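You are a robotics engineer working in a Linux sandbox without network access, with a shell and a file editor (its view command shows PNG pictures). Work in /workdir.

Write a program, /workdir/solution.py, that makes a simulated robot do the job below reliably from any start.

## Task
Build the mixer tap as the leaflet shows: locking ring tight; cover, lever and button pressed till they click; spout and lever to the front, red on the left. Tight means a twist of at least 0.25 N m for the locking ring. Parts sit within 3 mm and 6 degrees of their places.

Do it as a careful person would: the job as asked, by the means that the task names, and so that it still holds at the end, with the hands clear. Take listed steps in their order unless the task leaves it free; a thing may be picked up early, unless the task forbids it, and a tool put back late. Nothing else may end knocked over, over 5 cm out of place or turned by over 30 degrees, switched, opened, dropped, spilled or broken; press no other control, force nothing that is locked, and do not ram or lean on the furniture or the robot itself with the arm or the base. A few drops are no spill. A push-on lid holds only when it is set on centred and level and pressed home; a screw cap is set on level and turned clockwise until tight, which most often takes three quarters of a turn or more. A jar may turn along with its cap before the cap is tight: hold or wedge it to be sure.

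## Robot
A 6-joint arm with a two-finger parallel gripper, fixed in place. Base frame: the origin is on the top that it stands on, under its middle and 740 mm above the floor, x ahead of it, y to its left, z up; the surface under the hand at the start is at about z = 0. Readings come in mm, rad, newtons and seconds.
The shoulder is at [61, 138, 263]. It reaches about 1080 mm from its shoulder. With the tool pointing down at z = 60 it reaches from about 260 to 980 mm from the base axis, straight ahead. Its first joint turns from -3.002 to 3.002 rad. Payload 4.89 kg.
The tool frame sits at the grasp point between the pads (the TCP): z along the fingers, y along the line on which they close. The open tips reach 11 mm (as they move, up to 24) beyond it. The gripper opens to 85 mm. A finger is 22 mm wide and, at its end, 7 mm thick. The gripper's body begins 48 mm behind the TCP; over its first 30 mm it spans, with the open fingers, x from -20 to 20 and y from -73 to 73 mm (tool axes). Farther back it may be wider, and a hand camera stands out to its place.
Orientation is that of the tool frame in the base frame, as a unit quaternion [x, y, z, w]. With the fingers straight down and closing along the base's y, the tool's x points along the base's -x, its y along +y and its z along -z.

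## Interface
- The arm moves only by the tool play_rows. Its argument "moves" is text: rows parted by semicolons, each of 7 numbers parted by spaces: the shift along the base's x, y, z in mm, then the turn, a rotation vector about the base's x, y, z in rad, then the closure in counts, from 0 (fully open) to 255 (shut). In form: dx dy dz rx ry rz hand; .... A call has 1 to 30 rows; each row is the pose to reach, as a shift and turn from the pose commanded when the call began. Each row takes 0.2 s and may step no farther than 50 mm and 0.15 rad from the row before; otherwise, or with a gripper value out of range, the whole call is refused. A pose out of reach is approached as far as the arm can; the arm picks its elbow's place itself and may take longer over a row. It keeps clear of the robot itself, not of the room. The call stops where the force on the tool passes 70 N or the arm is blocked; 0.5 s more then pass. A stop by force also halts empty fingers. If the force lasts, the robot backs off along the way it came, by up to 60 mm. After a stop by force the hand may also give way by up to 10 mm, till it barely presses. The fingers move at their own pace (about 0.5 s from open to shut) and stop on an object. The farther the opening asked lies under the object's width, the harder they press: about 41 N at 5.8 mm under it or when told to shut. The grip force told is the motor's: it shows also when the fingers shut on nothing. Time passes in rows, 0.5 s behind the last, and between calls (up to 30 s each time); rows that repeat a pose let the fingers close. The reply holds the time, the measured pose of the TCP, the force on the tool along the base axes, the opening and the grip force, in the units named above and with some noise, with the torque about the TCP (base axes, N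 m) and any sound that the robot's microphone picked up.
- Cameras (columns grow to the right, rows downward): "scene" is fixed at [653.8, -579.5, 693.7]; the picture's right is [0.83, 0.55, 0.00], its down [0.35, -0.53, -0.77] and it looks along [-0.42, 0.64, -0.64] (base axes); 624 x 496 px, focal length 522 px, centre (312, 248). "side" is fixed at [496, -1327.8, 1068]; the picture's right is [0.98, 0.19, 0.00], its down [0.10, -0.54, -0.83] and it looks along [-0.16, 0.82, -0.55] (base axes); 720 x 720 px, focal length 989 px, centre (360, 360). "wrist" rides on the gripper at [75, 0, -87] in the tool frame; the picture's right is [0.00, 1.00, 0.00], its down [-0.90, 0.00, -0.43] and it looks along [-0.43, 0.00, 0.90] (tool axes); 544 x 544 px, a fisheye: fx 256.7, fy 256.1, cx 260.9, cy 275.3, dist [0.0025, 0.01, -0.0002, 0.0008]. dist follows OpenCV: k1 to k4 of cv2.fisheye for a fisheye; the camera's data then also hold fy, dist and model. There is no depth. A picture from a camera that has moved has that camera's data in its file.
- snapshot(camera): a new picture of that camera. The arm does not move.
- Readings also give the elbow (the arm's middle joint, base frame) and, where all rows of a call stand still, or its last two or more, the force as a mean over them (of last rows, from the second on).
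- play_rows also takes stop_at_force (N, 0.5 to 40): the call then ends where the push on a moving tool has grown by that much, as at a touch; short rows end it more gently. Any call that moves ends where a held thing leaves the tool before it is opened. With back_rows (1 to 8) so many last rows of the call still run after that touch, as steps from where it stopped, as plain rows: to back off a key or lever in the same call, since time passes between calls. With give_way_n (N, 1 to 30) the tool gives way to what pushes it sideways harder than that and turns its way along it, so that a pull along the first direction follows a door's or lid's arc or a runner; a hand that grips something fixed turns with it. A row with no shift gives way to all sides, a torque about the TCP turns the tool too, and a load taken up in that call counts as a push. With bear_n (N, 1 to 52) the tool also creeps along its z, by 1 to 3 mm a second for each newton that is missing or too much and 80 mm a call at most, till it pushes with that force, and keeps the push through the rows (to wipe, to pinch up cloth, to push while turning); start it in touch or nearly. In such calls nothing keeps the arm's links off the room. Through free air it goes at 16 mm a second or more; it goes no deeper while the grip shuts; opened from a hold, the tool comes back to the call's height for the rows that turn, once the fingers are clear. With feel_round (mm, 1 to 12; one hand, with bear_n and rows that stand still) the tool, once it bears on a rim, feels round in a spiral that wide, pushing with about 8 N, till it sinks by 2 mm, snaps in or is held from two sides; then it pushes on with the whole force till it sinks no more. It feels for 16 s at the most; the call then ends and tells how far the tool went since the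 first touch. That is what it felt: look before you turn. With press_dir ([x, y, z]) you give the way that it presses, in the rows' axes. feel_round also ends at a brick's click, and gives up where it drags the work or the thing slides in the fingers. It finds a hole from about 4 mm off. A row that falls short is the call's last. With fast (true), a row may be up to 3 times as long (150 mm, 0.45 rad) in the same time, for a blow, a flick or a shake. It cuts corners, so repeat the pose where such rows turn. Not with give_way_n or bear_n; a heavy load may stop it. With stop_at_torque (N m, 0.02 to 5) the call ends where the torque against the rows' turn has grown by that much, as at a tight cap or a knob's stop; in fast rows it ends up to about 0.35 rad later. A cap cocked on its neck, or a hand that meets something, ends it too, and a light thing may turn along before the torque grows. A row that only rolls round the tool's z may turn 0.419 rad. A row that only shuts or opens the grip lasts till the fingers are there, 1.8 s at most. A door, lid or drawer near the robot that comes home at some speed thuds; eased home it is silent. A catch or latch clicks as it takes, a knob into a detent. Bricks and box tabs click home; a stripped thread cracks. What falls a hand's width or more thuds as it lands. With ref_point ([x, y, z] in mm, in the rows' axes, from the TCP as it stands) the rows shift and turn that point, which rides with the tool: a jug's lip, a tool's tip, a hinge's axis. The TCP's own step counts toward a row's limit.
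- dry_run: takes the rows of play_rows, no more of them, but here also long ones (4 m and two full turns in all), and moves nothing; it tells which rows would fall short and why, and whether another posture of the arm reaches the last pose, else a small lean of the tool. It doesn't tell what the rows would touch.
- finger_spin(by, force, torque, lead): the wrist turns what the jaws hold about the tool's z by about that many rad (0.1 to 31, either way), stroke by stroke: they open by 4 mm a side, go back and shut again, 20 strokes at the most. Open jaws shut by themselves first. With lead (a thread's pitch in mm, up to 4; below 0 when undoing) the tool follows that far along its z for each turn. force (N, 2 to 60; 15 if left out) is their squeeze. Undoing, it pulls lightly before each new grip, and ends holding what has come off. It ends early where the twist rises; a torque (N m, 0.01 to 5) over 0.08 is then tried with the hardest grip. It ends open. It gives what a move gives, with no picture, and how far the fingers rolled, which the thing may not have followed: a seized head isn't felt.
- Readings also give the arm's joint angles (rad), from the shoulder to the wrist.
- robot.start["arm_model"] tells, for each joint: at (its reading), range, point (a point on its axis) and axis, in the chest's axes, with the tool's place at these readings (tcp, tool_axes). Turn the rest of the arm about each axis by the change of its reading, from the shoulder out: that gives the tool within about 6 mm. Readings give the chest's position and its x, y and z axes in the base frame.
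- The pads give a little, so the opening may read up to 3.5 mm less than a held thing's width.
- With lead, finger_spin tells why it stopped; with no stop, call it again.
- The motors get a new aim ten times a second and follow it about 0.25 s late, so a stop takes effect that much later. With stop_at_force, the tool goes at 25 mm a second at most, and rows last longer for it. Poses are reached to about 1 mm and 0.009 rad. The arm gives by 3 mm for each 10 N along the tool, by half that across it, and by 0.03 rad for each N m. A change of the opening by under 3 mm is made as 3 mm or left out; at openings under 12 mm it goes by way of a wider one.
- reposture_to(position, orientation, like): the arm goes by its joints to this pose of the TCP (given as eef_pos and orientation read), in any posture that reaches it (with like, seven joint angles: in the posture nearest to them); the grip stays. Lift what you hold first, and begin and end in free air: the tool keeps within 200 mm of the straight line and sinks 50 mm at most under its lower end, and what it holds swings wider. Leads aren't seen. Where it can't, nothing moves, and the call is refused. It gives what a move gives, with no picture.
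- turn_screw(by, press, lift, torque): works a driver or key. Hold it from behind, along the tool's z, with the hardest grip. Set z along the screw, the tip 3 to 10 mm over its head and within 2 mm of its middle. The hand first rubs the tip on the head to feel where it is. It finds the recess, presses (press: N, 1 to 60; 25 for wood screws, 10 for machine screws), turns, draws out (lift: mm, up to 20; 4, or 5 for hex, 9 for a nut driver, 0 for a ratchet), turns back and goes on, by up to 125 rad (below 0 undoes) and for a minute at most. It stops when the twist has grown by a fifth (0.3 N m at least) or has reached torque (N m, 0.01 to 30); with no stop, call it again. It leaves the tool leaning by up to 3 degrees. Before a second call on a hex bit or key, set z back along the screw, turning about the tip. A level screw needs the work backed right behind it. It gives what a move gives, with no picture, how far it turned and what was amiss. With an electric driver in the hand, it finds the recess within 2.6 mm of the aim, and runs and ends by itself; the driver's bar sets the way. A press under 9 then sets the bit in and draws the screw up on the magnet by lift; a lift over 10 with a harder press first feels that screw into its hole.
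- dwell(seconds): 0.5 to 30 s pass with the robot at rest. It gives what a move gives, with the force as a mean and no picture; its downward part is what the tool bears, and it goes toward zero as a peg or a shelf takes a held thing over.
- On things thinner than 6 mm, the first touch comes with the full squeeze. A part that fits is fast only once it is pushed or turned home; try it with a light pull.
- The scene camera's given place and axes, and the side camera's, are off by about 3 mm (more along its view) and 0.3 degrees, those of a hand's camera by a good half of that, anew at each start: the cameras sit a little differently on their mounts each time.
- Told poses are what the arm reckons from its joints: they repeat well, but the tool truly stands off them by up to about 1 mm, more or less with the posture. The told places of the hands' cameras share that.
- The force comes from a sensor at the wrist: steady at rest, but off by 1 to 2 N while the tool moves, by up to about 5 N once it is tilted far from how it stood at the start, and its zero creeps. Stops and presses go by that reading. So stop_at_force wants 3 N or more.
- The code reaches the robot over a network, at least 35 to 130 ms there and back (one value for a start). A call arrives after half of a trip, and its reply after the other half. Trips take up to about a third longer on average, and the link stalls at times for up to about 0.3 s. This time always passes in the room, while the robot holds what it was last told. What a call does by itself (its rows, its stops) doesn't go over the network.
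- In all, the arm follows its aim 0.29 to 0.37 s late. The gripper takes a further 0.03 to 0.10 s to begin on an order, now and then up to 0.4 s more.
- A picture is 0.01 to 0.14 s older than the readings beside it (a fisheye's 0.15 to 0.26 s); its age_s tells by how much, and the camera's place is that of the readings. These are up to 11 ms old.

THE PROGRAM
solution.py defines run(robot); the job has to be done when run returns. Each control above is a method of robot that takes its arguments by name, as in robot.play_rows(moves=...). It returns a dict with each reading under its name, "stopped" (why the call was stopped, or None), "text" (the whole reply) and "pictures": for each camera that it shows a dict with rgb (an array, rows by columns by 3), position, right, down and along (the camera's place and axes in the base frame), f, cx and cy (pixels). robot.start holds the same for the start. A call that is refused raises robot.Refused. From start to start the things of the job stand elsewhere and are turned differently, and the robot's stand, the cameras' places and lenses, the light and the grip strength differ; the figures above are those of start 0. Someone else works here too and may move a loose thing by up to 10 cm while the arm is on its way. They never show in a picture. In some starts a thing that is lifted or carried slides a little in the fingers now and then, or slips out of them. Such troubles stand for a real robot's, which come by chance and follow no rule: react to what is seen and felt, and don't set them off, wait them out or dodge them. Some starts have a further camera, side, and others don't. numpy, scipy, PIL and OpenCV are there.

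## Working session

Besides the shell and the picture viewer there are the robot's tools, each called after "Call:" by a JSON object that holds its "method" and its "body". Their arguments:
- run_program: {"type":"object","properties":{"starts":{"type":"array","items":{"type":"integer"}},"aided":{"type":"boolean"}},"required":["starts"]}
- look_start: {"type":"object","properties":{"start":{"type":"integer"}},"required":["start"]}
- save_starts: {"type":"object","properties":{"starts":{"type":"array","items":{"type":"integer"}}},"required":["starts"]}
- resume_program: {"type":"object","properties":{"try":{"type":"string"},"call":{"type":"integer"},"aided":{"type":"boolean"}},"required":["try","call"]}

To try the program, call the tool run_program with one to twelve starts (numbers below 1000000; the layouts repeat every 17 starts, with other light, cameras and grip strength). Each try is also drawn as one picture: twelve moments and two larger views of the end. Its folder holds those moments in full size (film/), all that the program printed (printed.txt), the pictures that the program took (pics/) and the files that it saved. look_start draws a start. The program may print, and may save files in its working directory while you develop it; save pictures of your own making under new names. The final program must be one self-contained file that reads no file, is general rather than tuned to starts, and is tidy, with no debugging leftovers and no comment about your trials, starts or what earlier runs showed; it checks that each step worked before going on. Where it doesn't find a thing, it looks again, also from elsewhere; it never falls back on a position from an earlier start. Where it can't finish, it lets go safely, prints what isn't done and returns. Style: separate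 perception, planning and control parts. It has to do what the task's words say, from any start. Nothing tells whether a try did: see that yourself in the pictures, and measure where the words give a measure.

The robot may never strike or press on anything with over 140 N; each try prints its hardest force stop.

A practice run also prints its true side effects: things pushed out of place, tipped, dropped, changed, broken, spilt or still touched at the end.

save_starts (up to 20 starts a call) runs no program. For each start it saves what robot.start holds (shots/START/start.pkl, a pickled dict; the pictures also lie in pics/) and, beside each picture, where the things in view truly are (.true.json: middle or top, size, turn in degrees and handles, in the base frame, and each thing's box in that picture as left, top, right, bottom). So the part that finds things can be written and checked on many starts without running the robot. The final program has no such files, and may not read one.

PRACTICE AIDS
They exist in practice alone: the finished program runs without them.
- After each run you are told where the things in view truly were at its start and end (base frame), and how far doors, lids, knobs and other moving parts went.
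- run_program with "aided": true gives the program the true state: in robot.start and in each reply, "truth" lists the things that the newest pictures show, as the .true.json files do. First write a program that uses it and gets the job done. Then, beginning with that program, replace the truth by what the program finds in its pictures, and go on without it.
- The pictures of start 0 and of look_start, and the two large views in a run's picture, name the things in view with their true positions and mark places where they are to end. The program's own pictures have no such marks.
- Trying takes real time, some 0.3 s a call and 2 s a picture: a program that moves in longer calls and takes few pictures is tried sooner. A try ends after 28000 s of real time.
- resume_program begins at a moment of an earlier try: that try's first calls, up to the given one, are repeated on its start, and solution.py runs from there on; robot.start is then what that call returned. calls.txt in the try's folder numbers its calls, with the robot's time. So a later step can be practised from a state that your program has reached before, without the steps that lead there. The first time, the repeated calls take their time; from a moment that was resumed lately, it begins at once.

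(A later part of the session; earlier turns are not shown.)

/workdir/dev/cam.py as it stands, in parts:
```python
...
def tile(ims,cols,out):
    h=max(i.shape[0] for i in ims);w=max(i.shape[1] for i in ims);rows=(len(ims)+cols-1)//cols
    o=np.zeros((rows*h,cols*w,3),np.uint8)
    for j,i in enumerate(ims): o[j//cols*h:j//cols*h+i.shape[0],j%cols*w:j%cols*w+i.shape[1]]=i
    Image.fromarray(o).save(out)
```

```bash
cd /workdir; ls runs/012_start1 runs/012_start1/pics; cat runs/012_start1/pics/001*.json; find / -name "log.pkl" 2>/dev/null; cat shots/1/pics/*scene*.true.json | head -c 3000; python3 -c "
import pickle;d=pickle.load(open('shots/1/start.pkl','rb'));print(d.keys());print(d['arm_model']);print(d['text'])"
```

```text
runs/012_start1:
calls.txt
film
film.png
log.pkl
pics
printed.txt
solution.py

runs/012_start1/pics:
000_scene.json
000_scene.png
000_side.json
000_side.png
000_wrist.json
000_wrist.png
002_scene.json
002_scene.png
003_wrist.json
003_wrist.png
005_wrist.json
005_wrist.png
008_wrist.json
008_wrist.png
010_wrist.json
010_wrist.png
013_wrist.json
013_wrist.png
015_wrist.json
015_wrist.png
018_wrist.json
018_wrist.png
035_wrist.json
035_wrist.png
040_wrist.json
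040_wrist.png
044_wrist.json
044_wrist.png
047_wrist.json
047_wrist.png
052_wrist.json
052_wrist.png
056_wrist.json
056_wrist.png
060_wrist.json
060_wrist.png
063_wrist.json
063_wrist.png
067_wrist.json
067_wrist.png
070_wrist.json
070_wrist.png
075_wrist.json
075_wrist.png
079_wrist.json
079_wrist.png
082_wrist.json
082_wrist.png
086_wrist.json
086_wrist.png
092_wrist.json
092_wrist.png
/workdir/runs/012_start10/log.pkl
/workdir/runs/012_start6/log.pkl
/workdir/runs/012_start2/log.pkl
/workdir/runs/012_start7/log.pkl
/workdir/runs/012_start15/log.pkl
/workdir/runs/012_start4/log.pkl
/workdir/runs/012_start3/log.pkl
/workdir/runs/012_start1/log.pkl
/workdir/runs/012_start0/log.pkl
/workdir/runs/012_start8/log.pkl
/workdir/runs/012_start16/log.pkl
{"time_s": 0.0, "things": [{"name": "slip ring", "centre": [214.0, 236.0, 19.0], "size": [52.0, 52.0, 8.0], "yaw": -79.0, "tilt": 0, "foot_top_z": [15.0, 23.0], "box": [262, 147, 283, 163]}, {"name": "swivel spout", "centre": [318.0, 128.0, 35.0], "size": [52.0, 154.0, 56.0], "yaw": -79.0, "tilt": 3, "foot_top_z": [3.0, 66.0], "box": [293, 148, 354, 180]}, {"name": "ceramic cartridge", "centre": [383.0, 235.0, 44.0], "size": [35.0, 38.0, 72.0], "yaw": -178.0, "tilt": 0, "foot_top_z": [8.0, 80.0], "box": [329, 123, 343, 150]}, {"name": "locking ring", "centre": [211.0, -307.0, 21.0], "size": [49.0, 49.0, 25.0], "yaw": 67.0, "tilt": 0, "foot_top_z": [8.0, 33.0], "box": [324, 322, 351, 352]}, {"name": "dome cover", "centre": [242.0, -429.0, 23.0], "size": [57.0, 57.0, 30.0], "yaw": -97.0, "tilt": 0, "foot_top_z": [8.0, 38.0], "box": [359, 374, 394, 412]}, {"name": "tap lever", "centre": [366.0, -468.0, 30.0], "size": [40.0, 120.0, 43.0], "yaw": -54.0, "tilt": 0, "foot_top_z": [8.0, 51.0], "box": [434, 363, 477, 419]}, {"name": "index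 button", "centre": [241.0, -507.0, 16.0], "size": [18.0, 18.0, 15.0], "yaw": -102.0, "tilt": 0, "foot_top_z": [8.0, 23.0], "box": [388, 432, 399, 444]}, {"name": "leaflet", "centre": [561.0, -82.0, 133.0], "size": [420.0, 193.0, 265.0], "yaw": -90.0, "tilt": 0, "foot_top_z": [0.0, 265.0], "box": [380, 80, 575, 304]}, {"name": "tap body", "centre": [331.0, -120.0, 53.0], "size": [150.0, 155.0, 105.0], "yaw": -90.0, "tilt": 0, "foot_top_z": [0.0, 105.0], "box": [319, 212, 411, 290]}, {"name": "spout board", "centre": [285.0, 183.0, 19.0], "size": [260.0, 240.0, 38.0], "yaw": -79.0, "tilt": 0, "foot_top_z": [0.0, 38.0], "box": [244, 125, 372, 217]}]}dict_keys(['stopped', 'text', 'time_s', 'eef_pos', 'orientation', 'wrist_force', 'moment', 'grip_width', 'gripper_force', 'joint angles', 'elbow', 'chest position', 'chest axes', 'pictures', 'arm_model'])
{'at': [-0.41277, -0.10873, 0.0, 2.16683, 2.05792, 1.57062, -0.41312], 'range': [[-2.96706, 2.96706], [-1.65806, 1.95477], [0.0, 0.0], [0.03491, 2.86234], [-1.15192, 4.76475], [-2.96706, 2.96706], [-3.05433, 3.05433]], 'point': [[60.0, 0.0, 0.0], [115.4, 126.4, 0.0], [115.4, 126.4, 0.0], [20.5, 24.9, 422.5], [337.8, -114.0, 239.0], [388.8, 2.3, 239.0], [480.4, -37.8, 139.0]], 'axis': [[0.0, 0.0, 1.0], [0.4012, 0.916, 0.0], [0.0, 0.0, 0.0], [0.4012, 0.916, 0.0], [-0.4012, -0.916, 0.0], [-0.916, 0.4012, 0.0], [0.0, 0.0001, -1.0]], 'slides': [False, False, False, False, False, False, False], 'tcp': [480.4, -37.8, -3.0], 'tool_axes': [[-1.0, -0.0004, 0.0], [-0.0004, 1.0, 0.0001], [0.0, 0.0001, -1.0]]}
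time_s: 0.0
eef_pos: [480.3, -37.8, 259.9]
orientation: [0.0, 1.0, 0.0, 0.0]
wrist_force: [0.0, 0.0, 0.0]
moment: [0.0, 0.0, 0.0]
grip_width: 85.2
gripper_force: 0.2
joint angles: [-0.414, -0.108, 0.0, 2.166, 2.058, 1.571, -0.414]
elbow: [21.0, 25.0, 686.0]
chest position: [0.1, -0.1, 263.0]
chest axes: [[1.0, 0.0, 0.0], [0.0, 1.0, 0.0], [0.0, 0.0, 1.0]]cat: 'runs/012_start1/pics/001*.json': No such file or directory
```

View /workdir/start0/pics/000_scene.png

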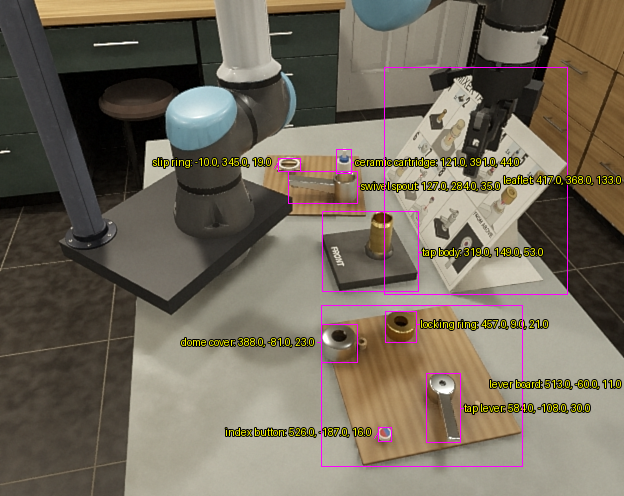

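```bash
cd /workdir; cat > dev/data.py <<'E'
import pickle, cv2, numpy as np, glob, os
def load(s, run='012'):
    L=pickle.load(open(f'/workdir/runs/{run}_start{s}/log.pkl','rb'))
    for l in L: l['pic']['rgb']=cv2.imdecode(np.frombuffer(l['pic']['rgb'],np.uint8),1)
    return L
STARTS=[0,1,2,3,4,6,7,8,10,15,16]
E
cd dev; python3 -c "
from data import *
from cam import tile
for s in STARTS:
    L=load(s); print(s,[l['tag'][:6] for l in L], len(L[-1]['truth']))
L=load(1); print({k:(v if k!='rgb' else v.shape) for k,v in L[1]['pic'].items()})
tile([l['pic']['rgb'] for l in L[1:13]],4,'/tmp/a.png')
tile([l['pic']['rgb'] for l in L[13:]],4,'/tmp/b.png')
"
```

```text
0 ['scene', 'high', 'body_h', 'body', 'body', 'body', 'body', 'survey', 'survey', 'lockin', 'lockin', 'dome c', 'dome c', 'tap le', 'tap le', 'index ', 'index '] 11
1 ['scene', 'high', 'body_h', 'body', 'body', 'body', 'body', 'survey', 'slip r', 'slip r', 'swivel', 'swivel', 'cerami', 'cerami', 'survey', 'lockin', 'lockin', 'dome c', 'dome c', 'tap le', 'tap le', 'index ', 'index '] 11
2 ['scene', 'high', 'body_h', 'body', 'body', 'body', 'body', 'survey', 'slip r', 'slip r', 'swivel', 'swivel', 'cerami', 'cerami', 'survey', 'lockin', 'lockin', 'dome c', 'dome c', 'tap le', 'tap le', 'index ', 'index '] 11
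3 ['scene', 'high', 'body_h', 'body', 'body', 'body', 'body', 'survey', 'survey', 'lockin', 'lockin', 'dome c', 'dome c', 'tap le', 'tap le', 'index ', 'index '] 11
4 ['scene', 'high', 'body_h', 'body', 'body', 'body', 'body', 'survey', 'survey', 'lockin', 'lockin', 'dome c', 'dome c', 'tap le', 'tap le', 'index ', 'index '] 11
6 ['scene', 'high', 'body_h', 'body', 'body', 'body', 'body', 'survey', 'slip r', 'slip r', 'swivel', 'swivel', 'cerami', 'cerami', 'survey', 'lockin', 'lockin', 'dome c', 'dome c', 'tap le', 'tap le', 'index ', 'index '] 13
7 ['scene', 'high', 'body_h', 'body', 'body', 'body', 'body', 'survey', 'slip r', 'slip r', 'swivel', 'swivel', 'cerami', 'cerami', 'survey', 'lockin', 'lockin', 'dome c', 'dome c', 'tap le', 'tap le', 'index ', 'index '] 11
8 ['scene', 'high', 'body_h', 'body', 'body', 'body', 'body', 'survey', 'slip r', 'slip r', 'swivel', 'swivel', 'cerami', 'cerami', 'survey', 'lockin', 'lockin', 'dome c', 'dome c', 'index ', 'index '] 11
10 ['scene', 'high', 'body_h', 'body', 'body', 'body', 'body', 'survey', 'slip r', 'slip r', 'swivel', 'swivel', 'cerami', 'cerami', 'survey', 'lockin', 'lockin', 'dome c', 'dome c', 'tap le', 'tap le', 'index ', 'index '] 11
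15 ['scene', 'high', 'body_h', 'body', 'body', 'body', 'body', 'survey', 'slip r', 'slip r', 'swivel', 'swivel', 'cerami', 'cerami', 'survey', 'dome c', 'dome c', 'tap le', 'tap le', 'index ', 'index '] 11
16 ['scene', 'high', 'body_h', 'body', 'body', 'body', 'body', 'survey', 'slip r', 'slip r', 'swivel', 'swivel', 'cerami', 'cerami', 'survey', 'dome c', 'dome c', 'tap le', 'tap le', 'index ', 'index '] 11
{'position': array([404.3, -38. , 437.6]), 'right': array([-0.   ,  1.   ,  0.001]), 'down': array([ 9.029e-01, -4.000e-04,  4.298e-01]), 'along': array([ 4.298e-01,  9.000e-04, -9.029e-01]), 'f': 256.7, 'cx': 260.9, 'cy': 275.3, 'fy': 256.1, 'dist': array([ 0.0025,  0.01  , -0.0002,  0.0008]), 'model': 'fisheye', 'age_s': 0.199, 'rgb': (544, 544, 3)}
```

View /tmp/a.png

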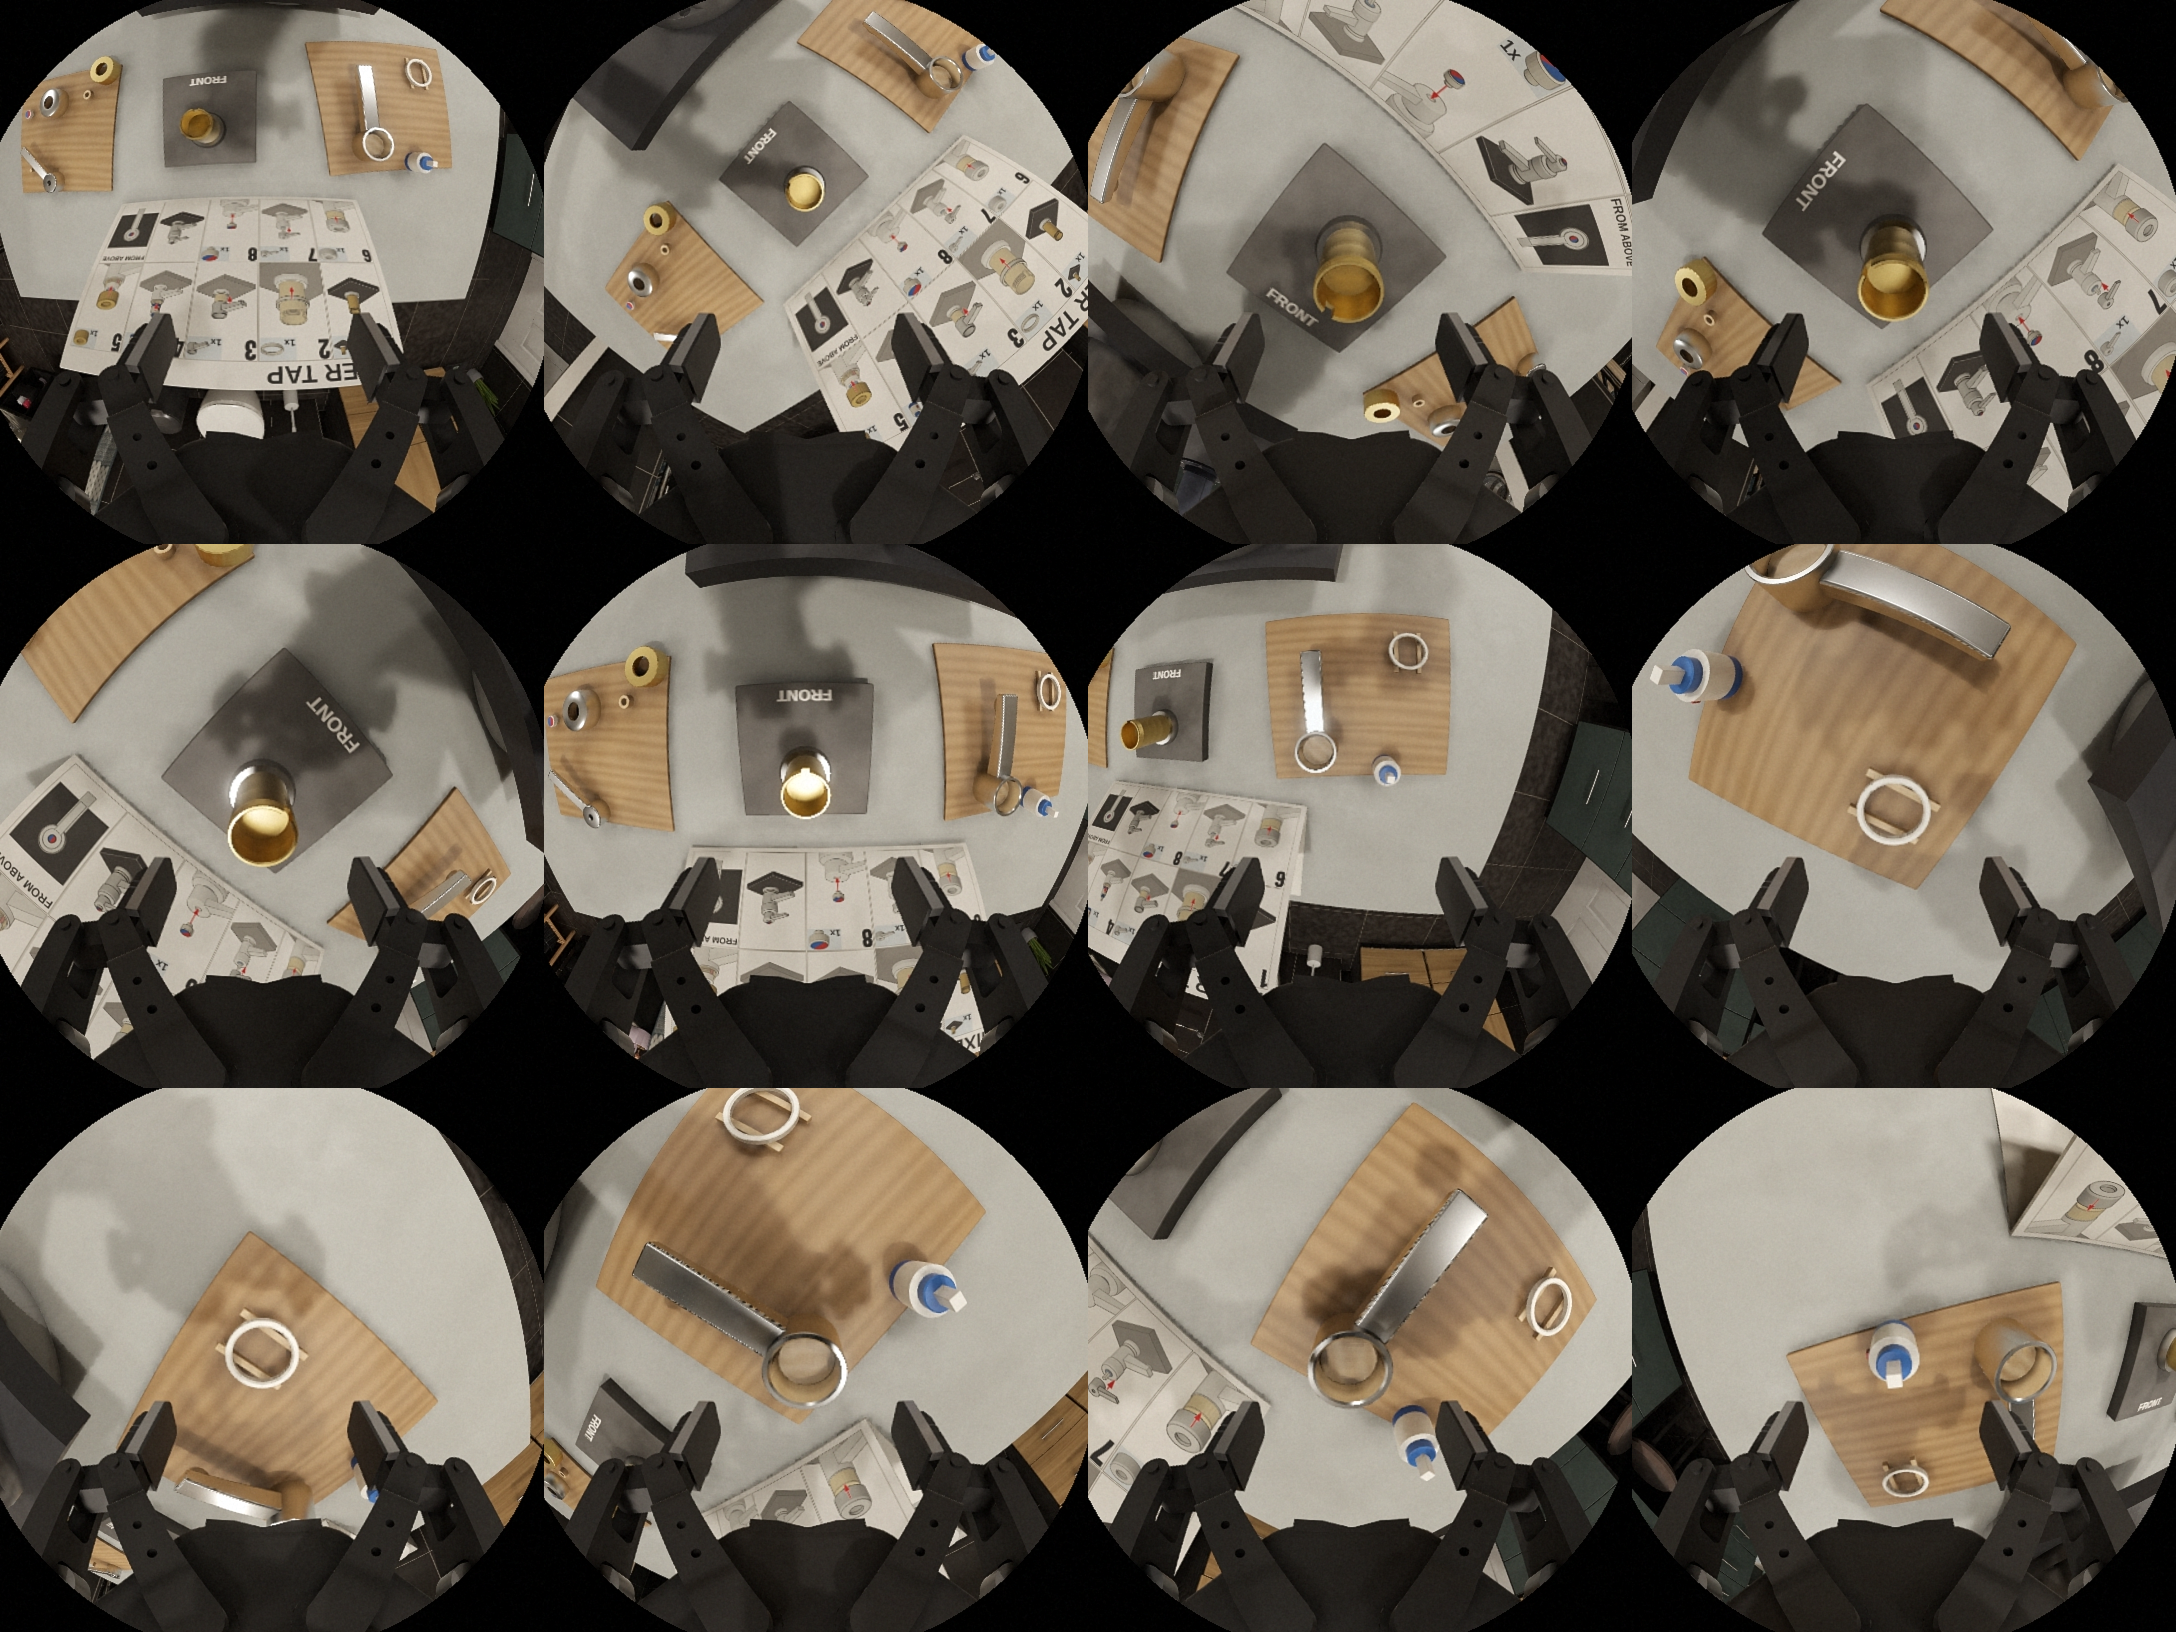

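View /tmp/b.png

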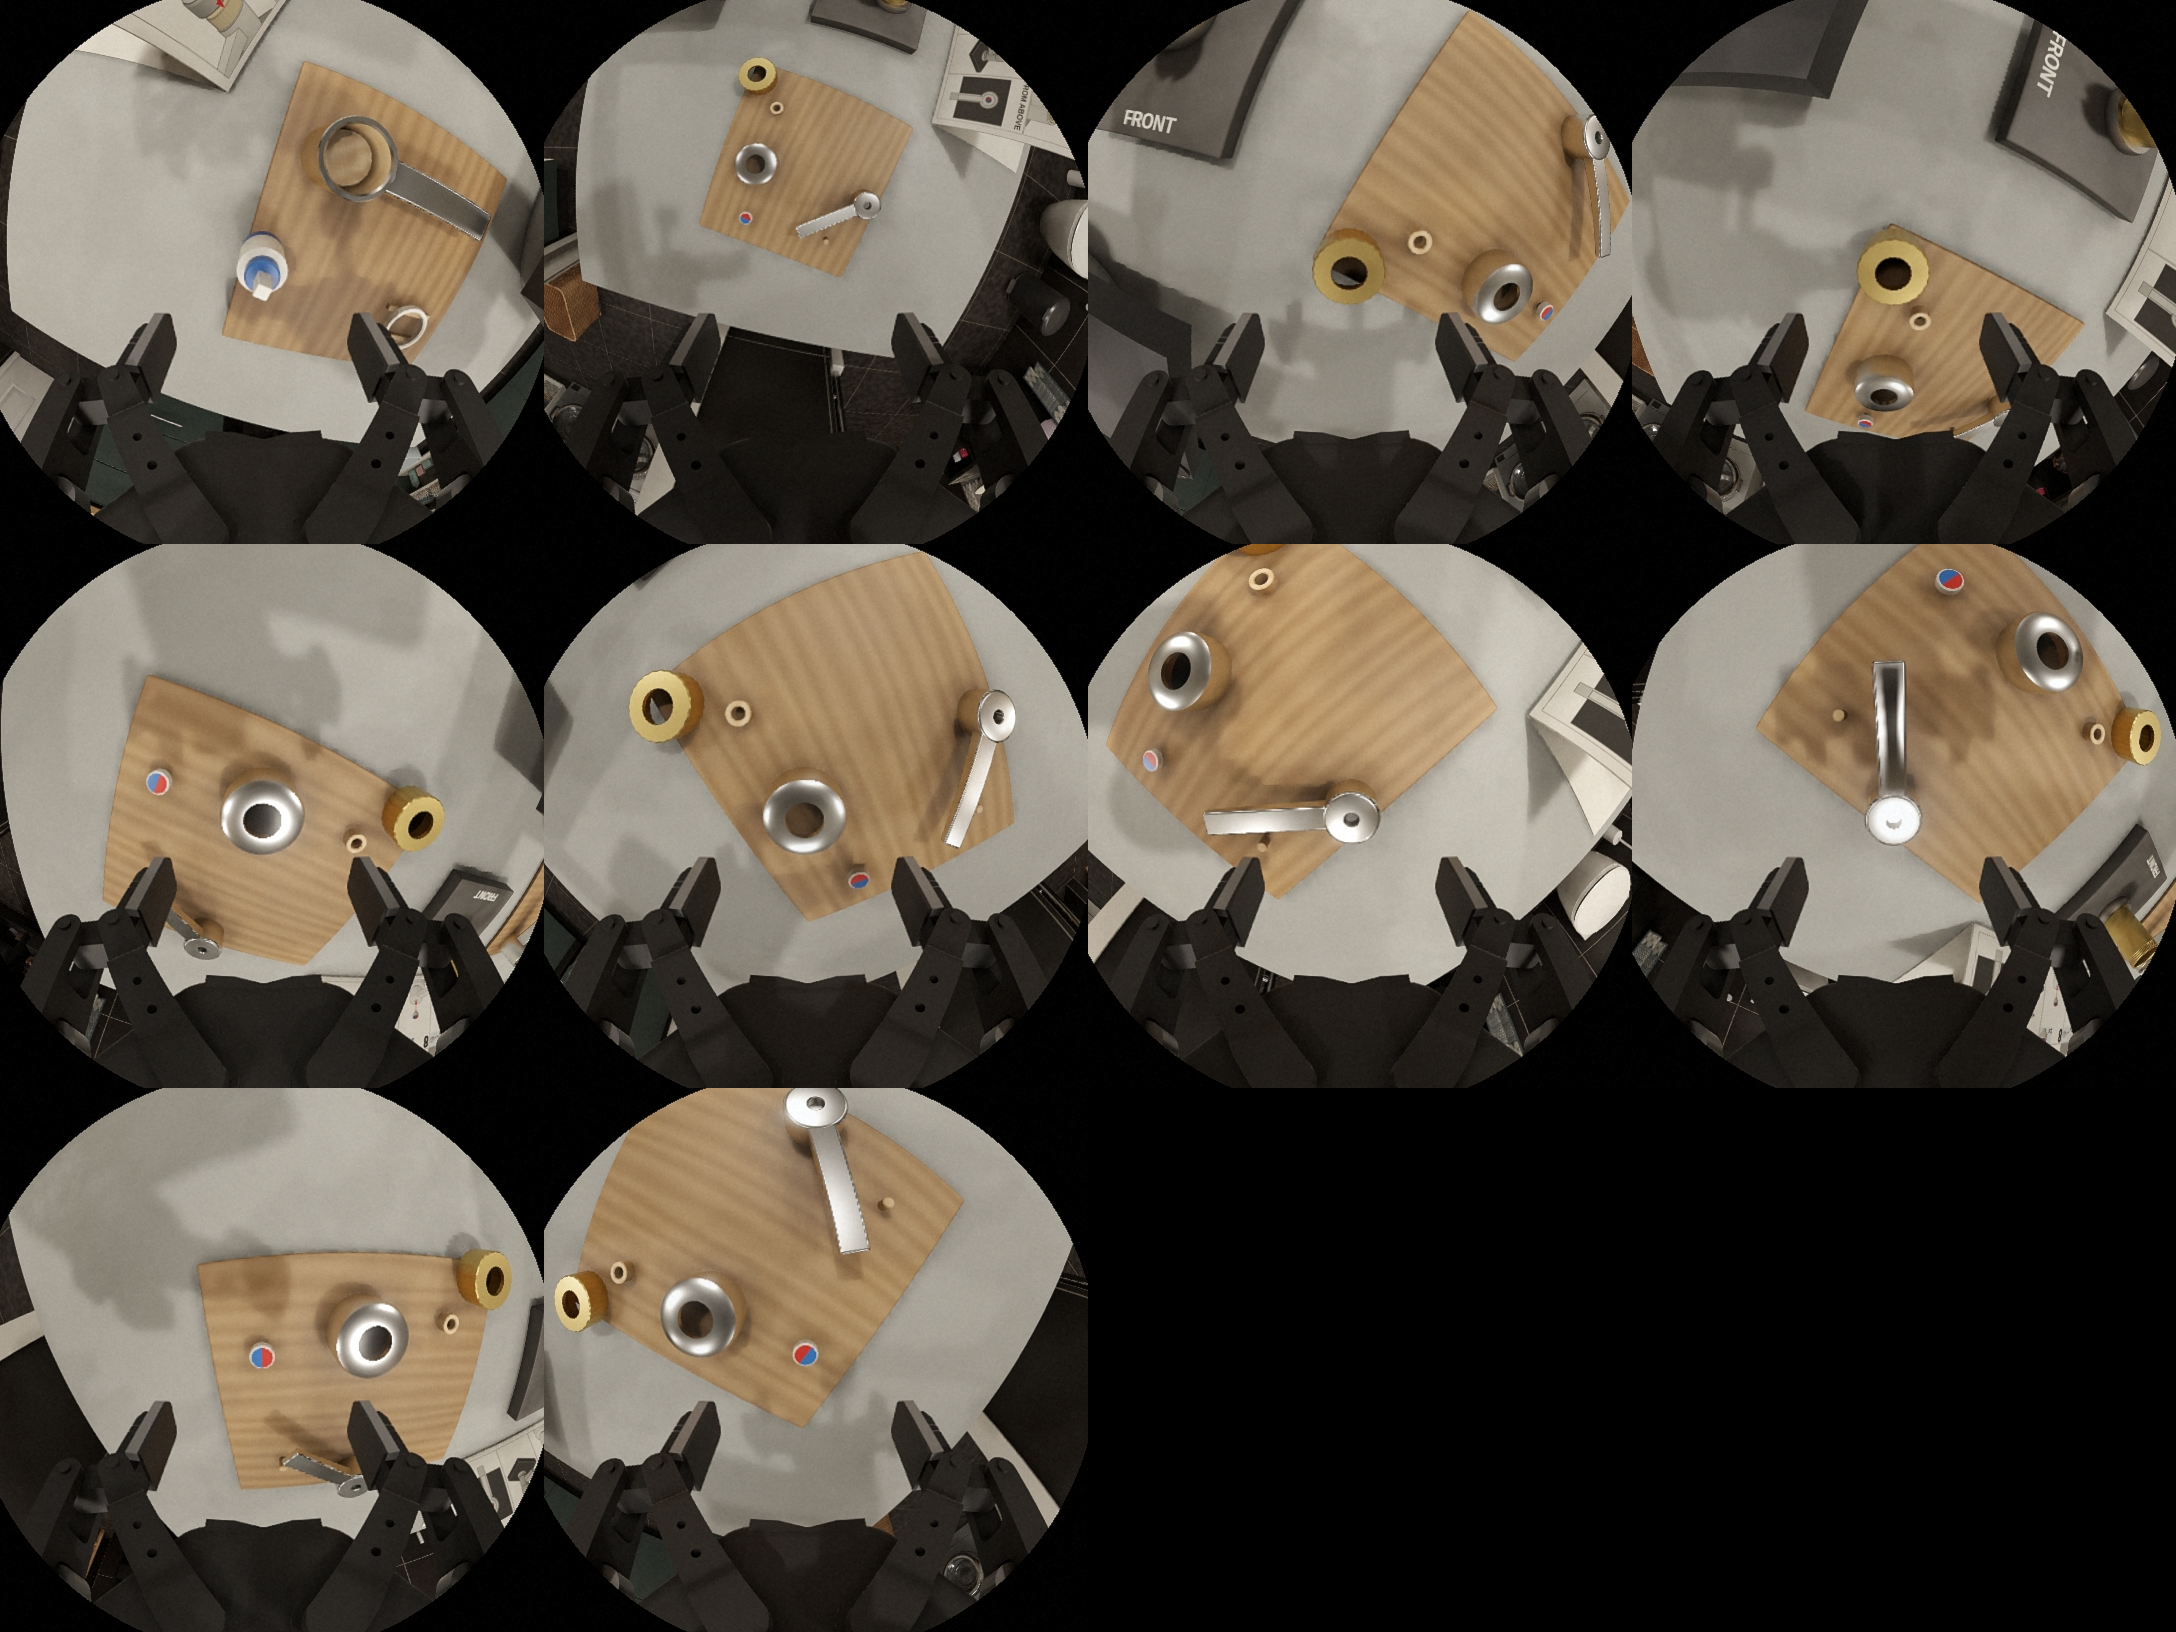

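```bash
cd /workdir/dev; python3 -c "
from data import *
from cam import tile
ims=[]
for s in STARTS:
    L=load(s)
    for l in L:
        if l['tag'].startswith('survey'): ims.append(cv2.resize(l['pic']['rgb'][:400],None,fx=.72,fy=.72,interpolation=cv2.INTER_AREA))
tile(ims,5,'/tmp/a.png')
"
```

```text
(no output)
```

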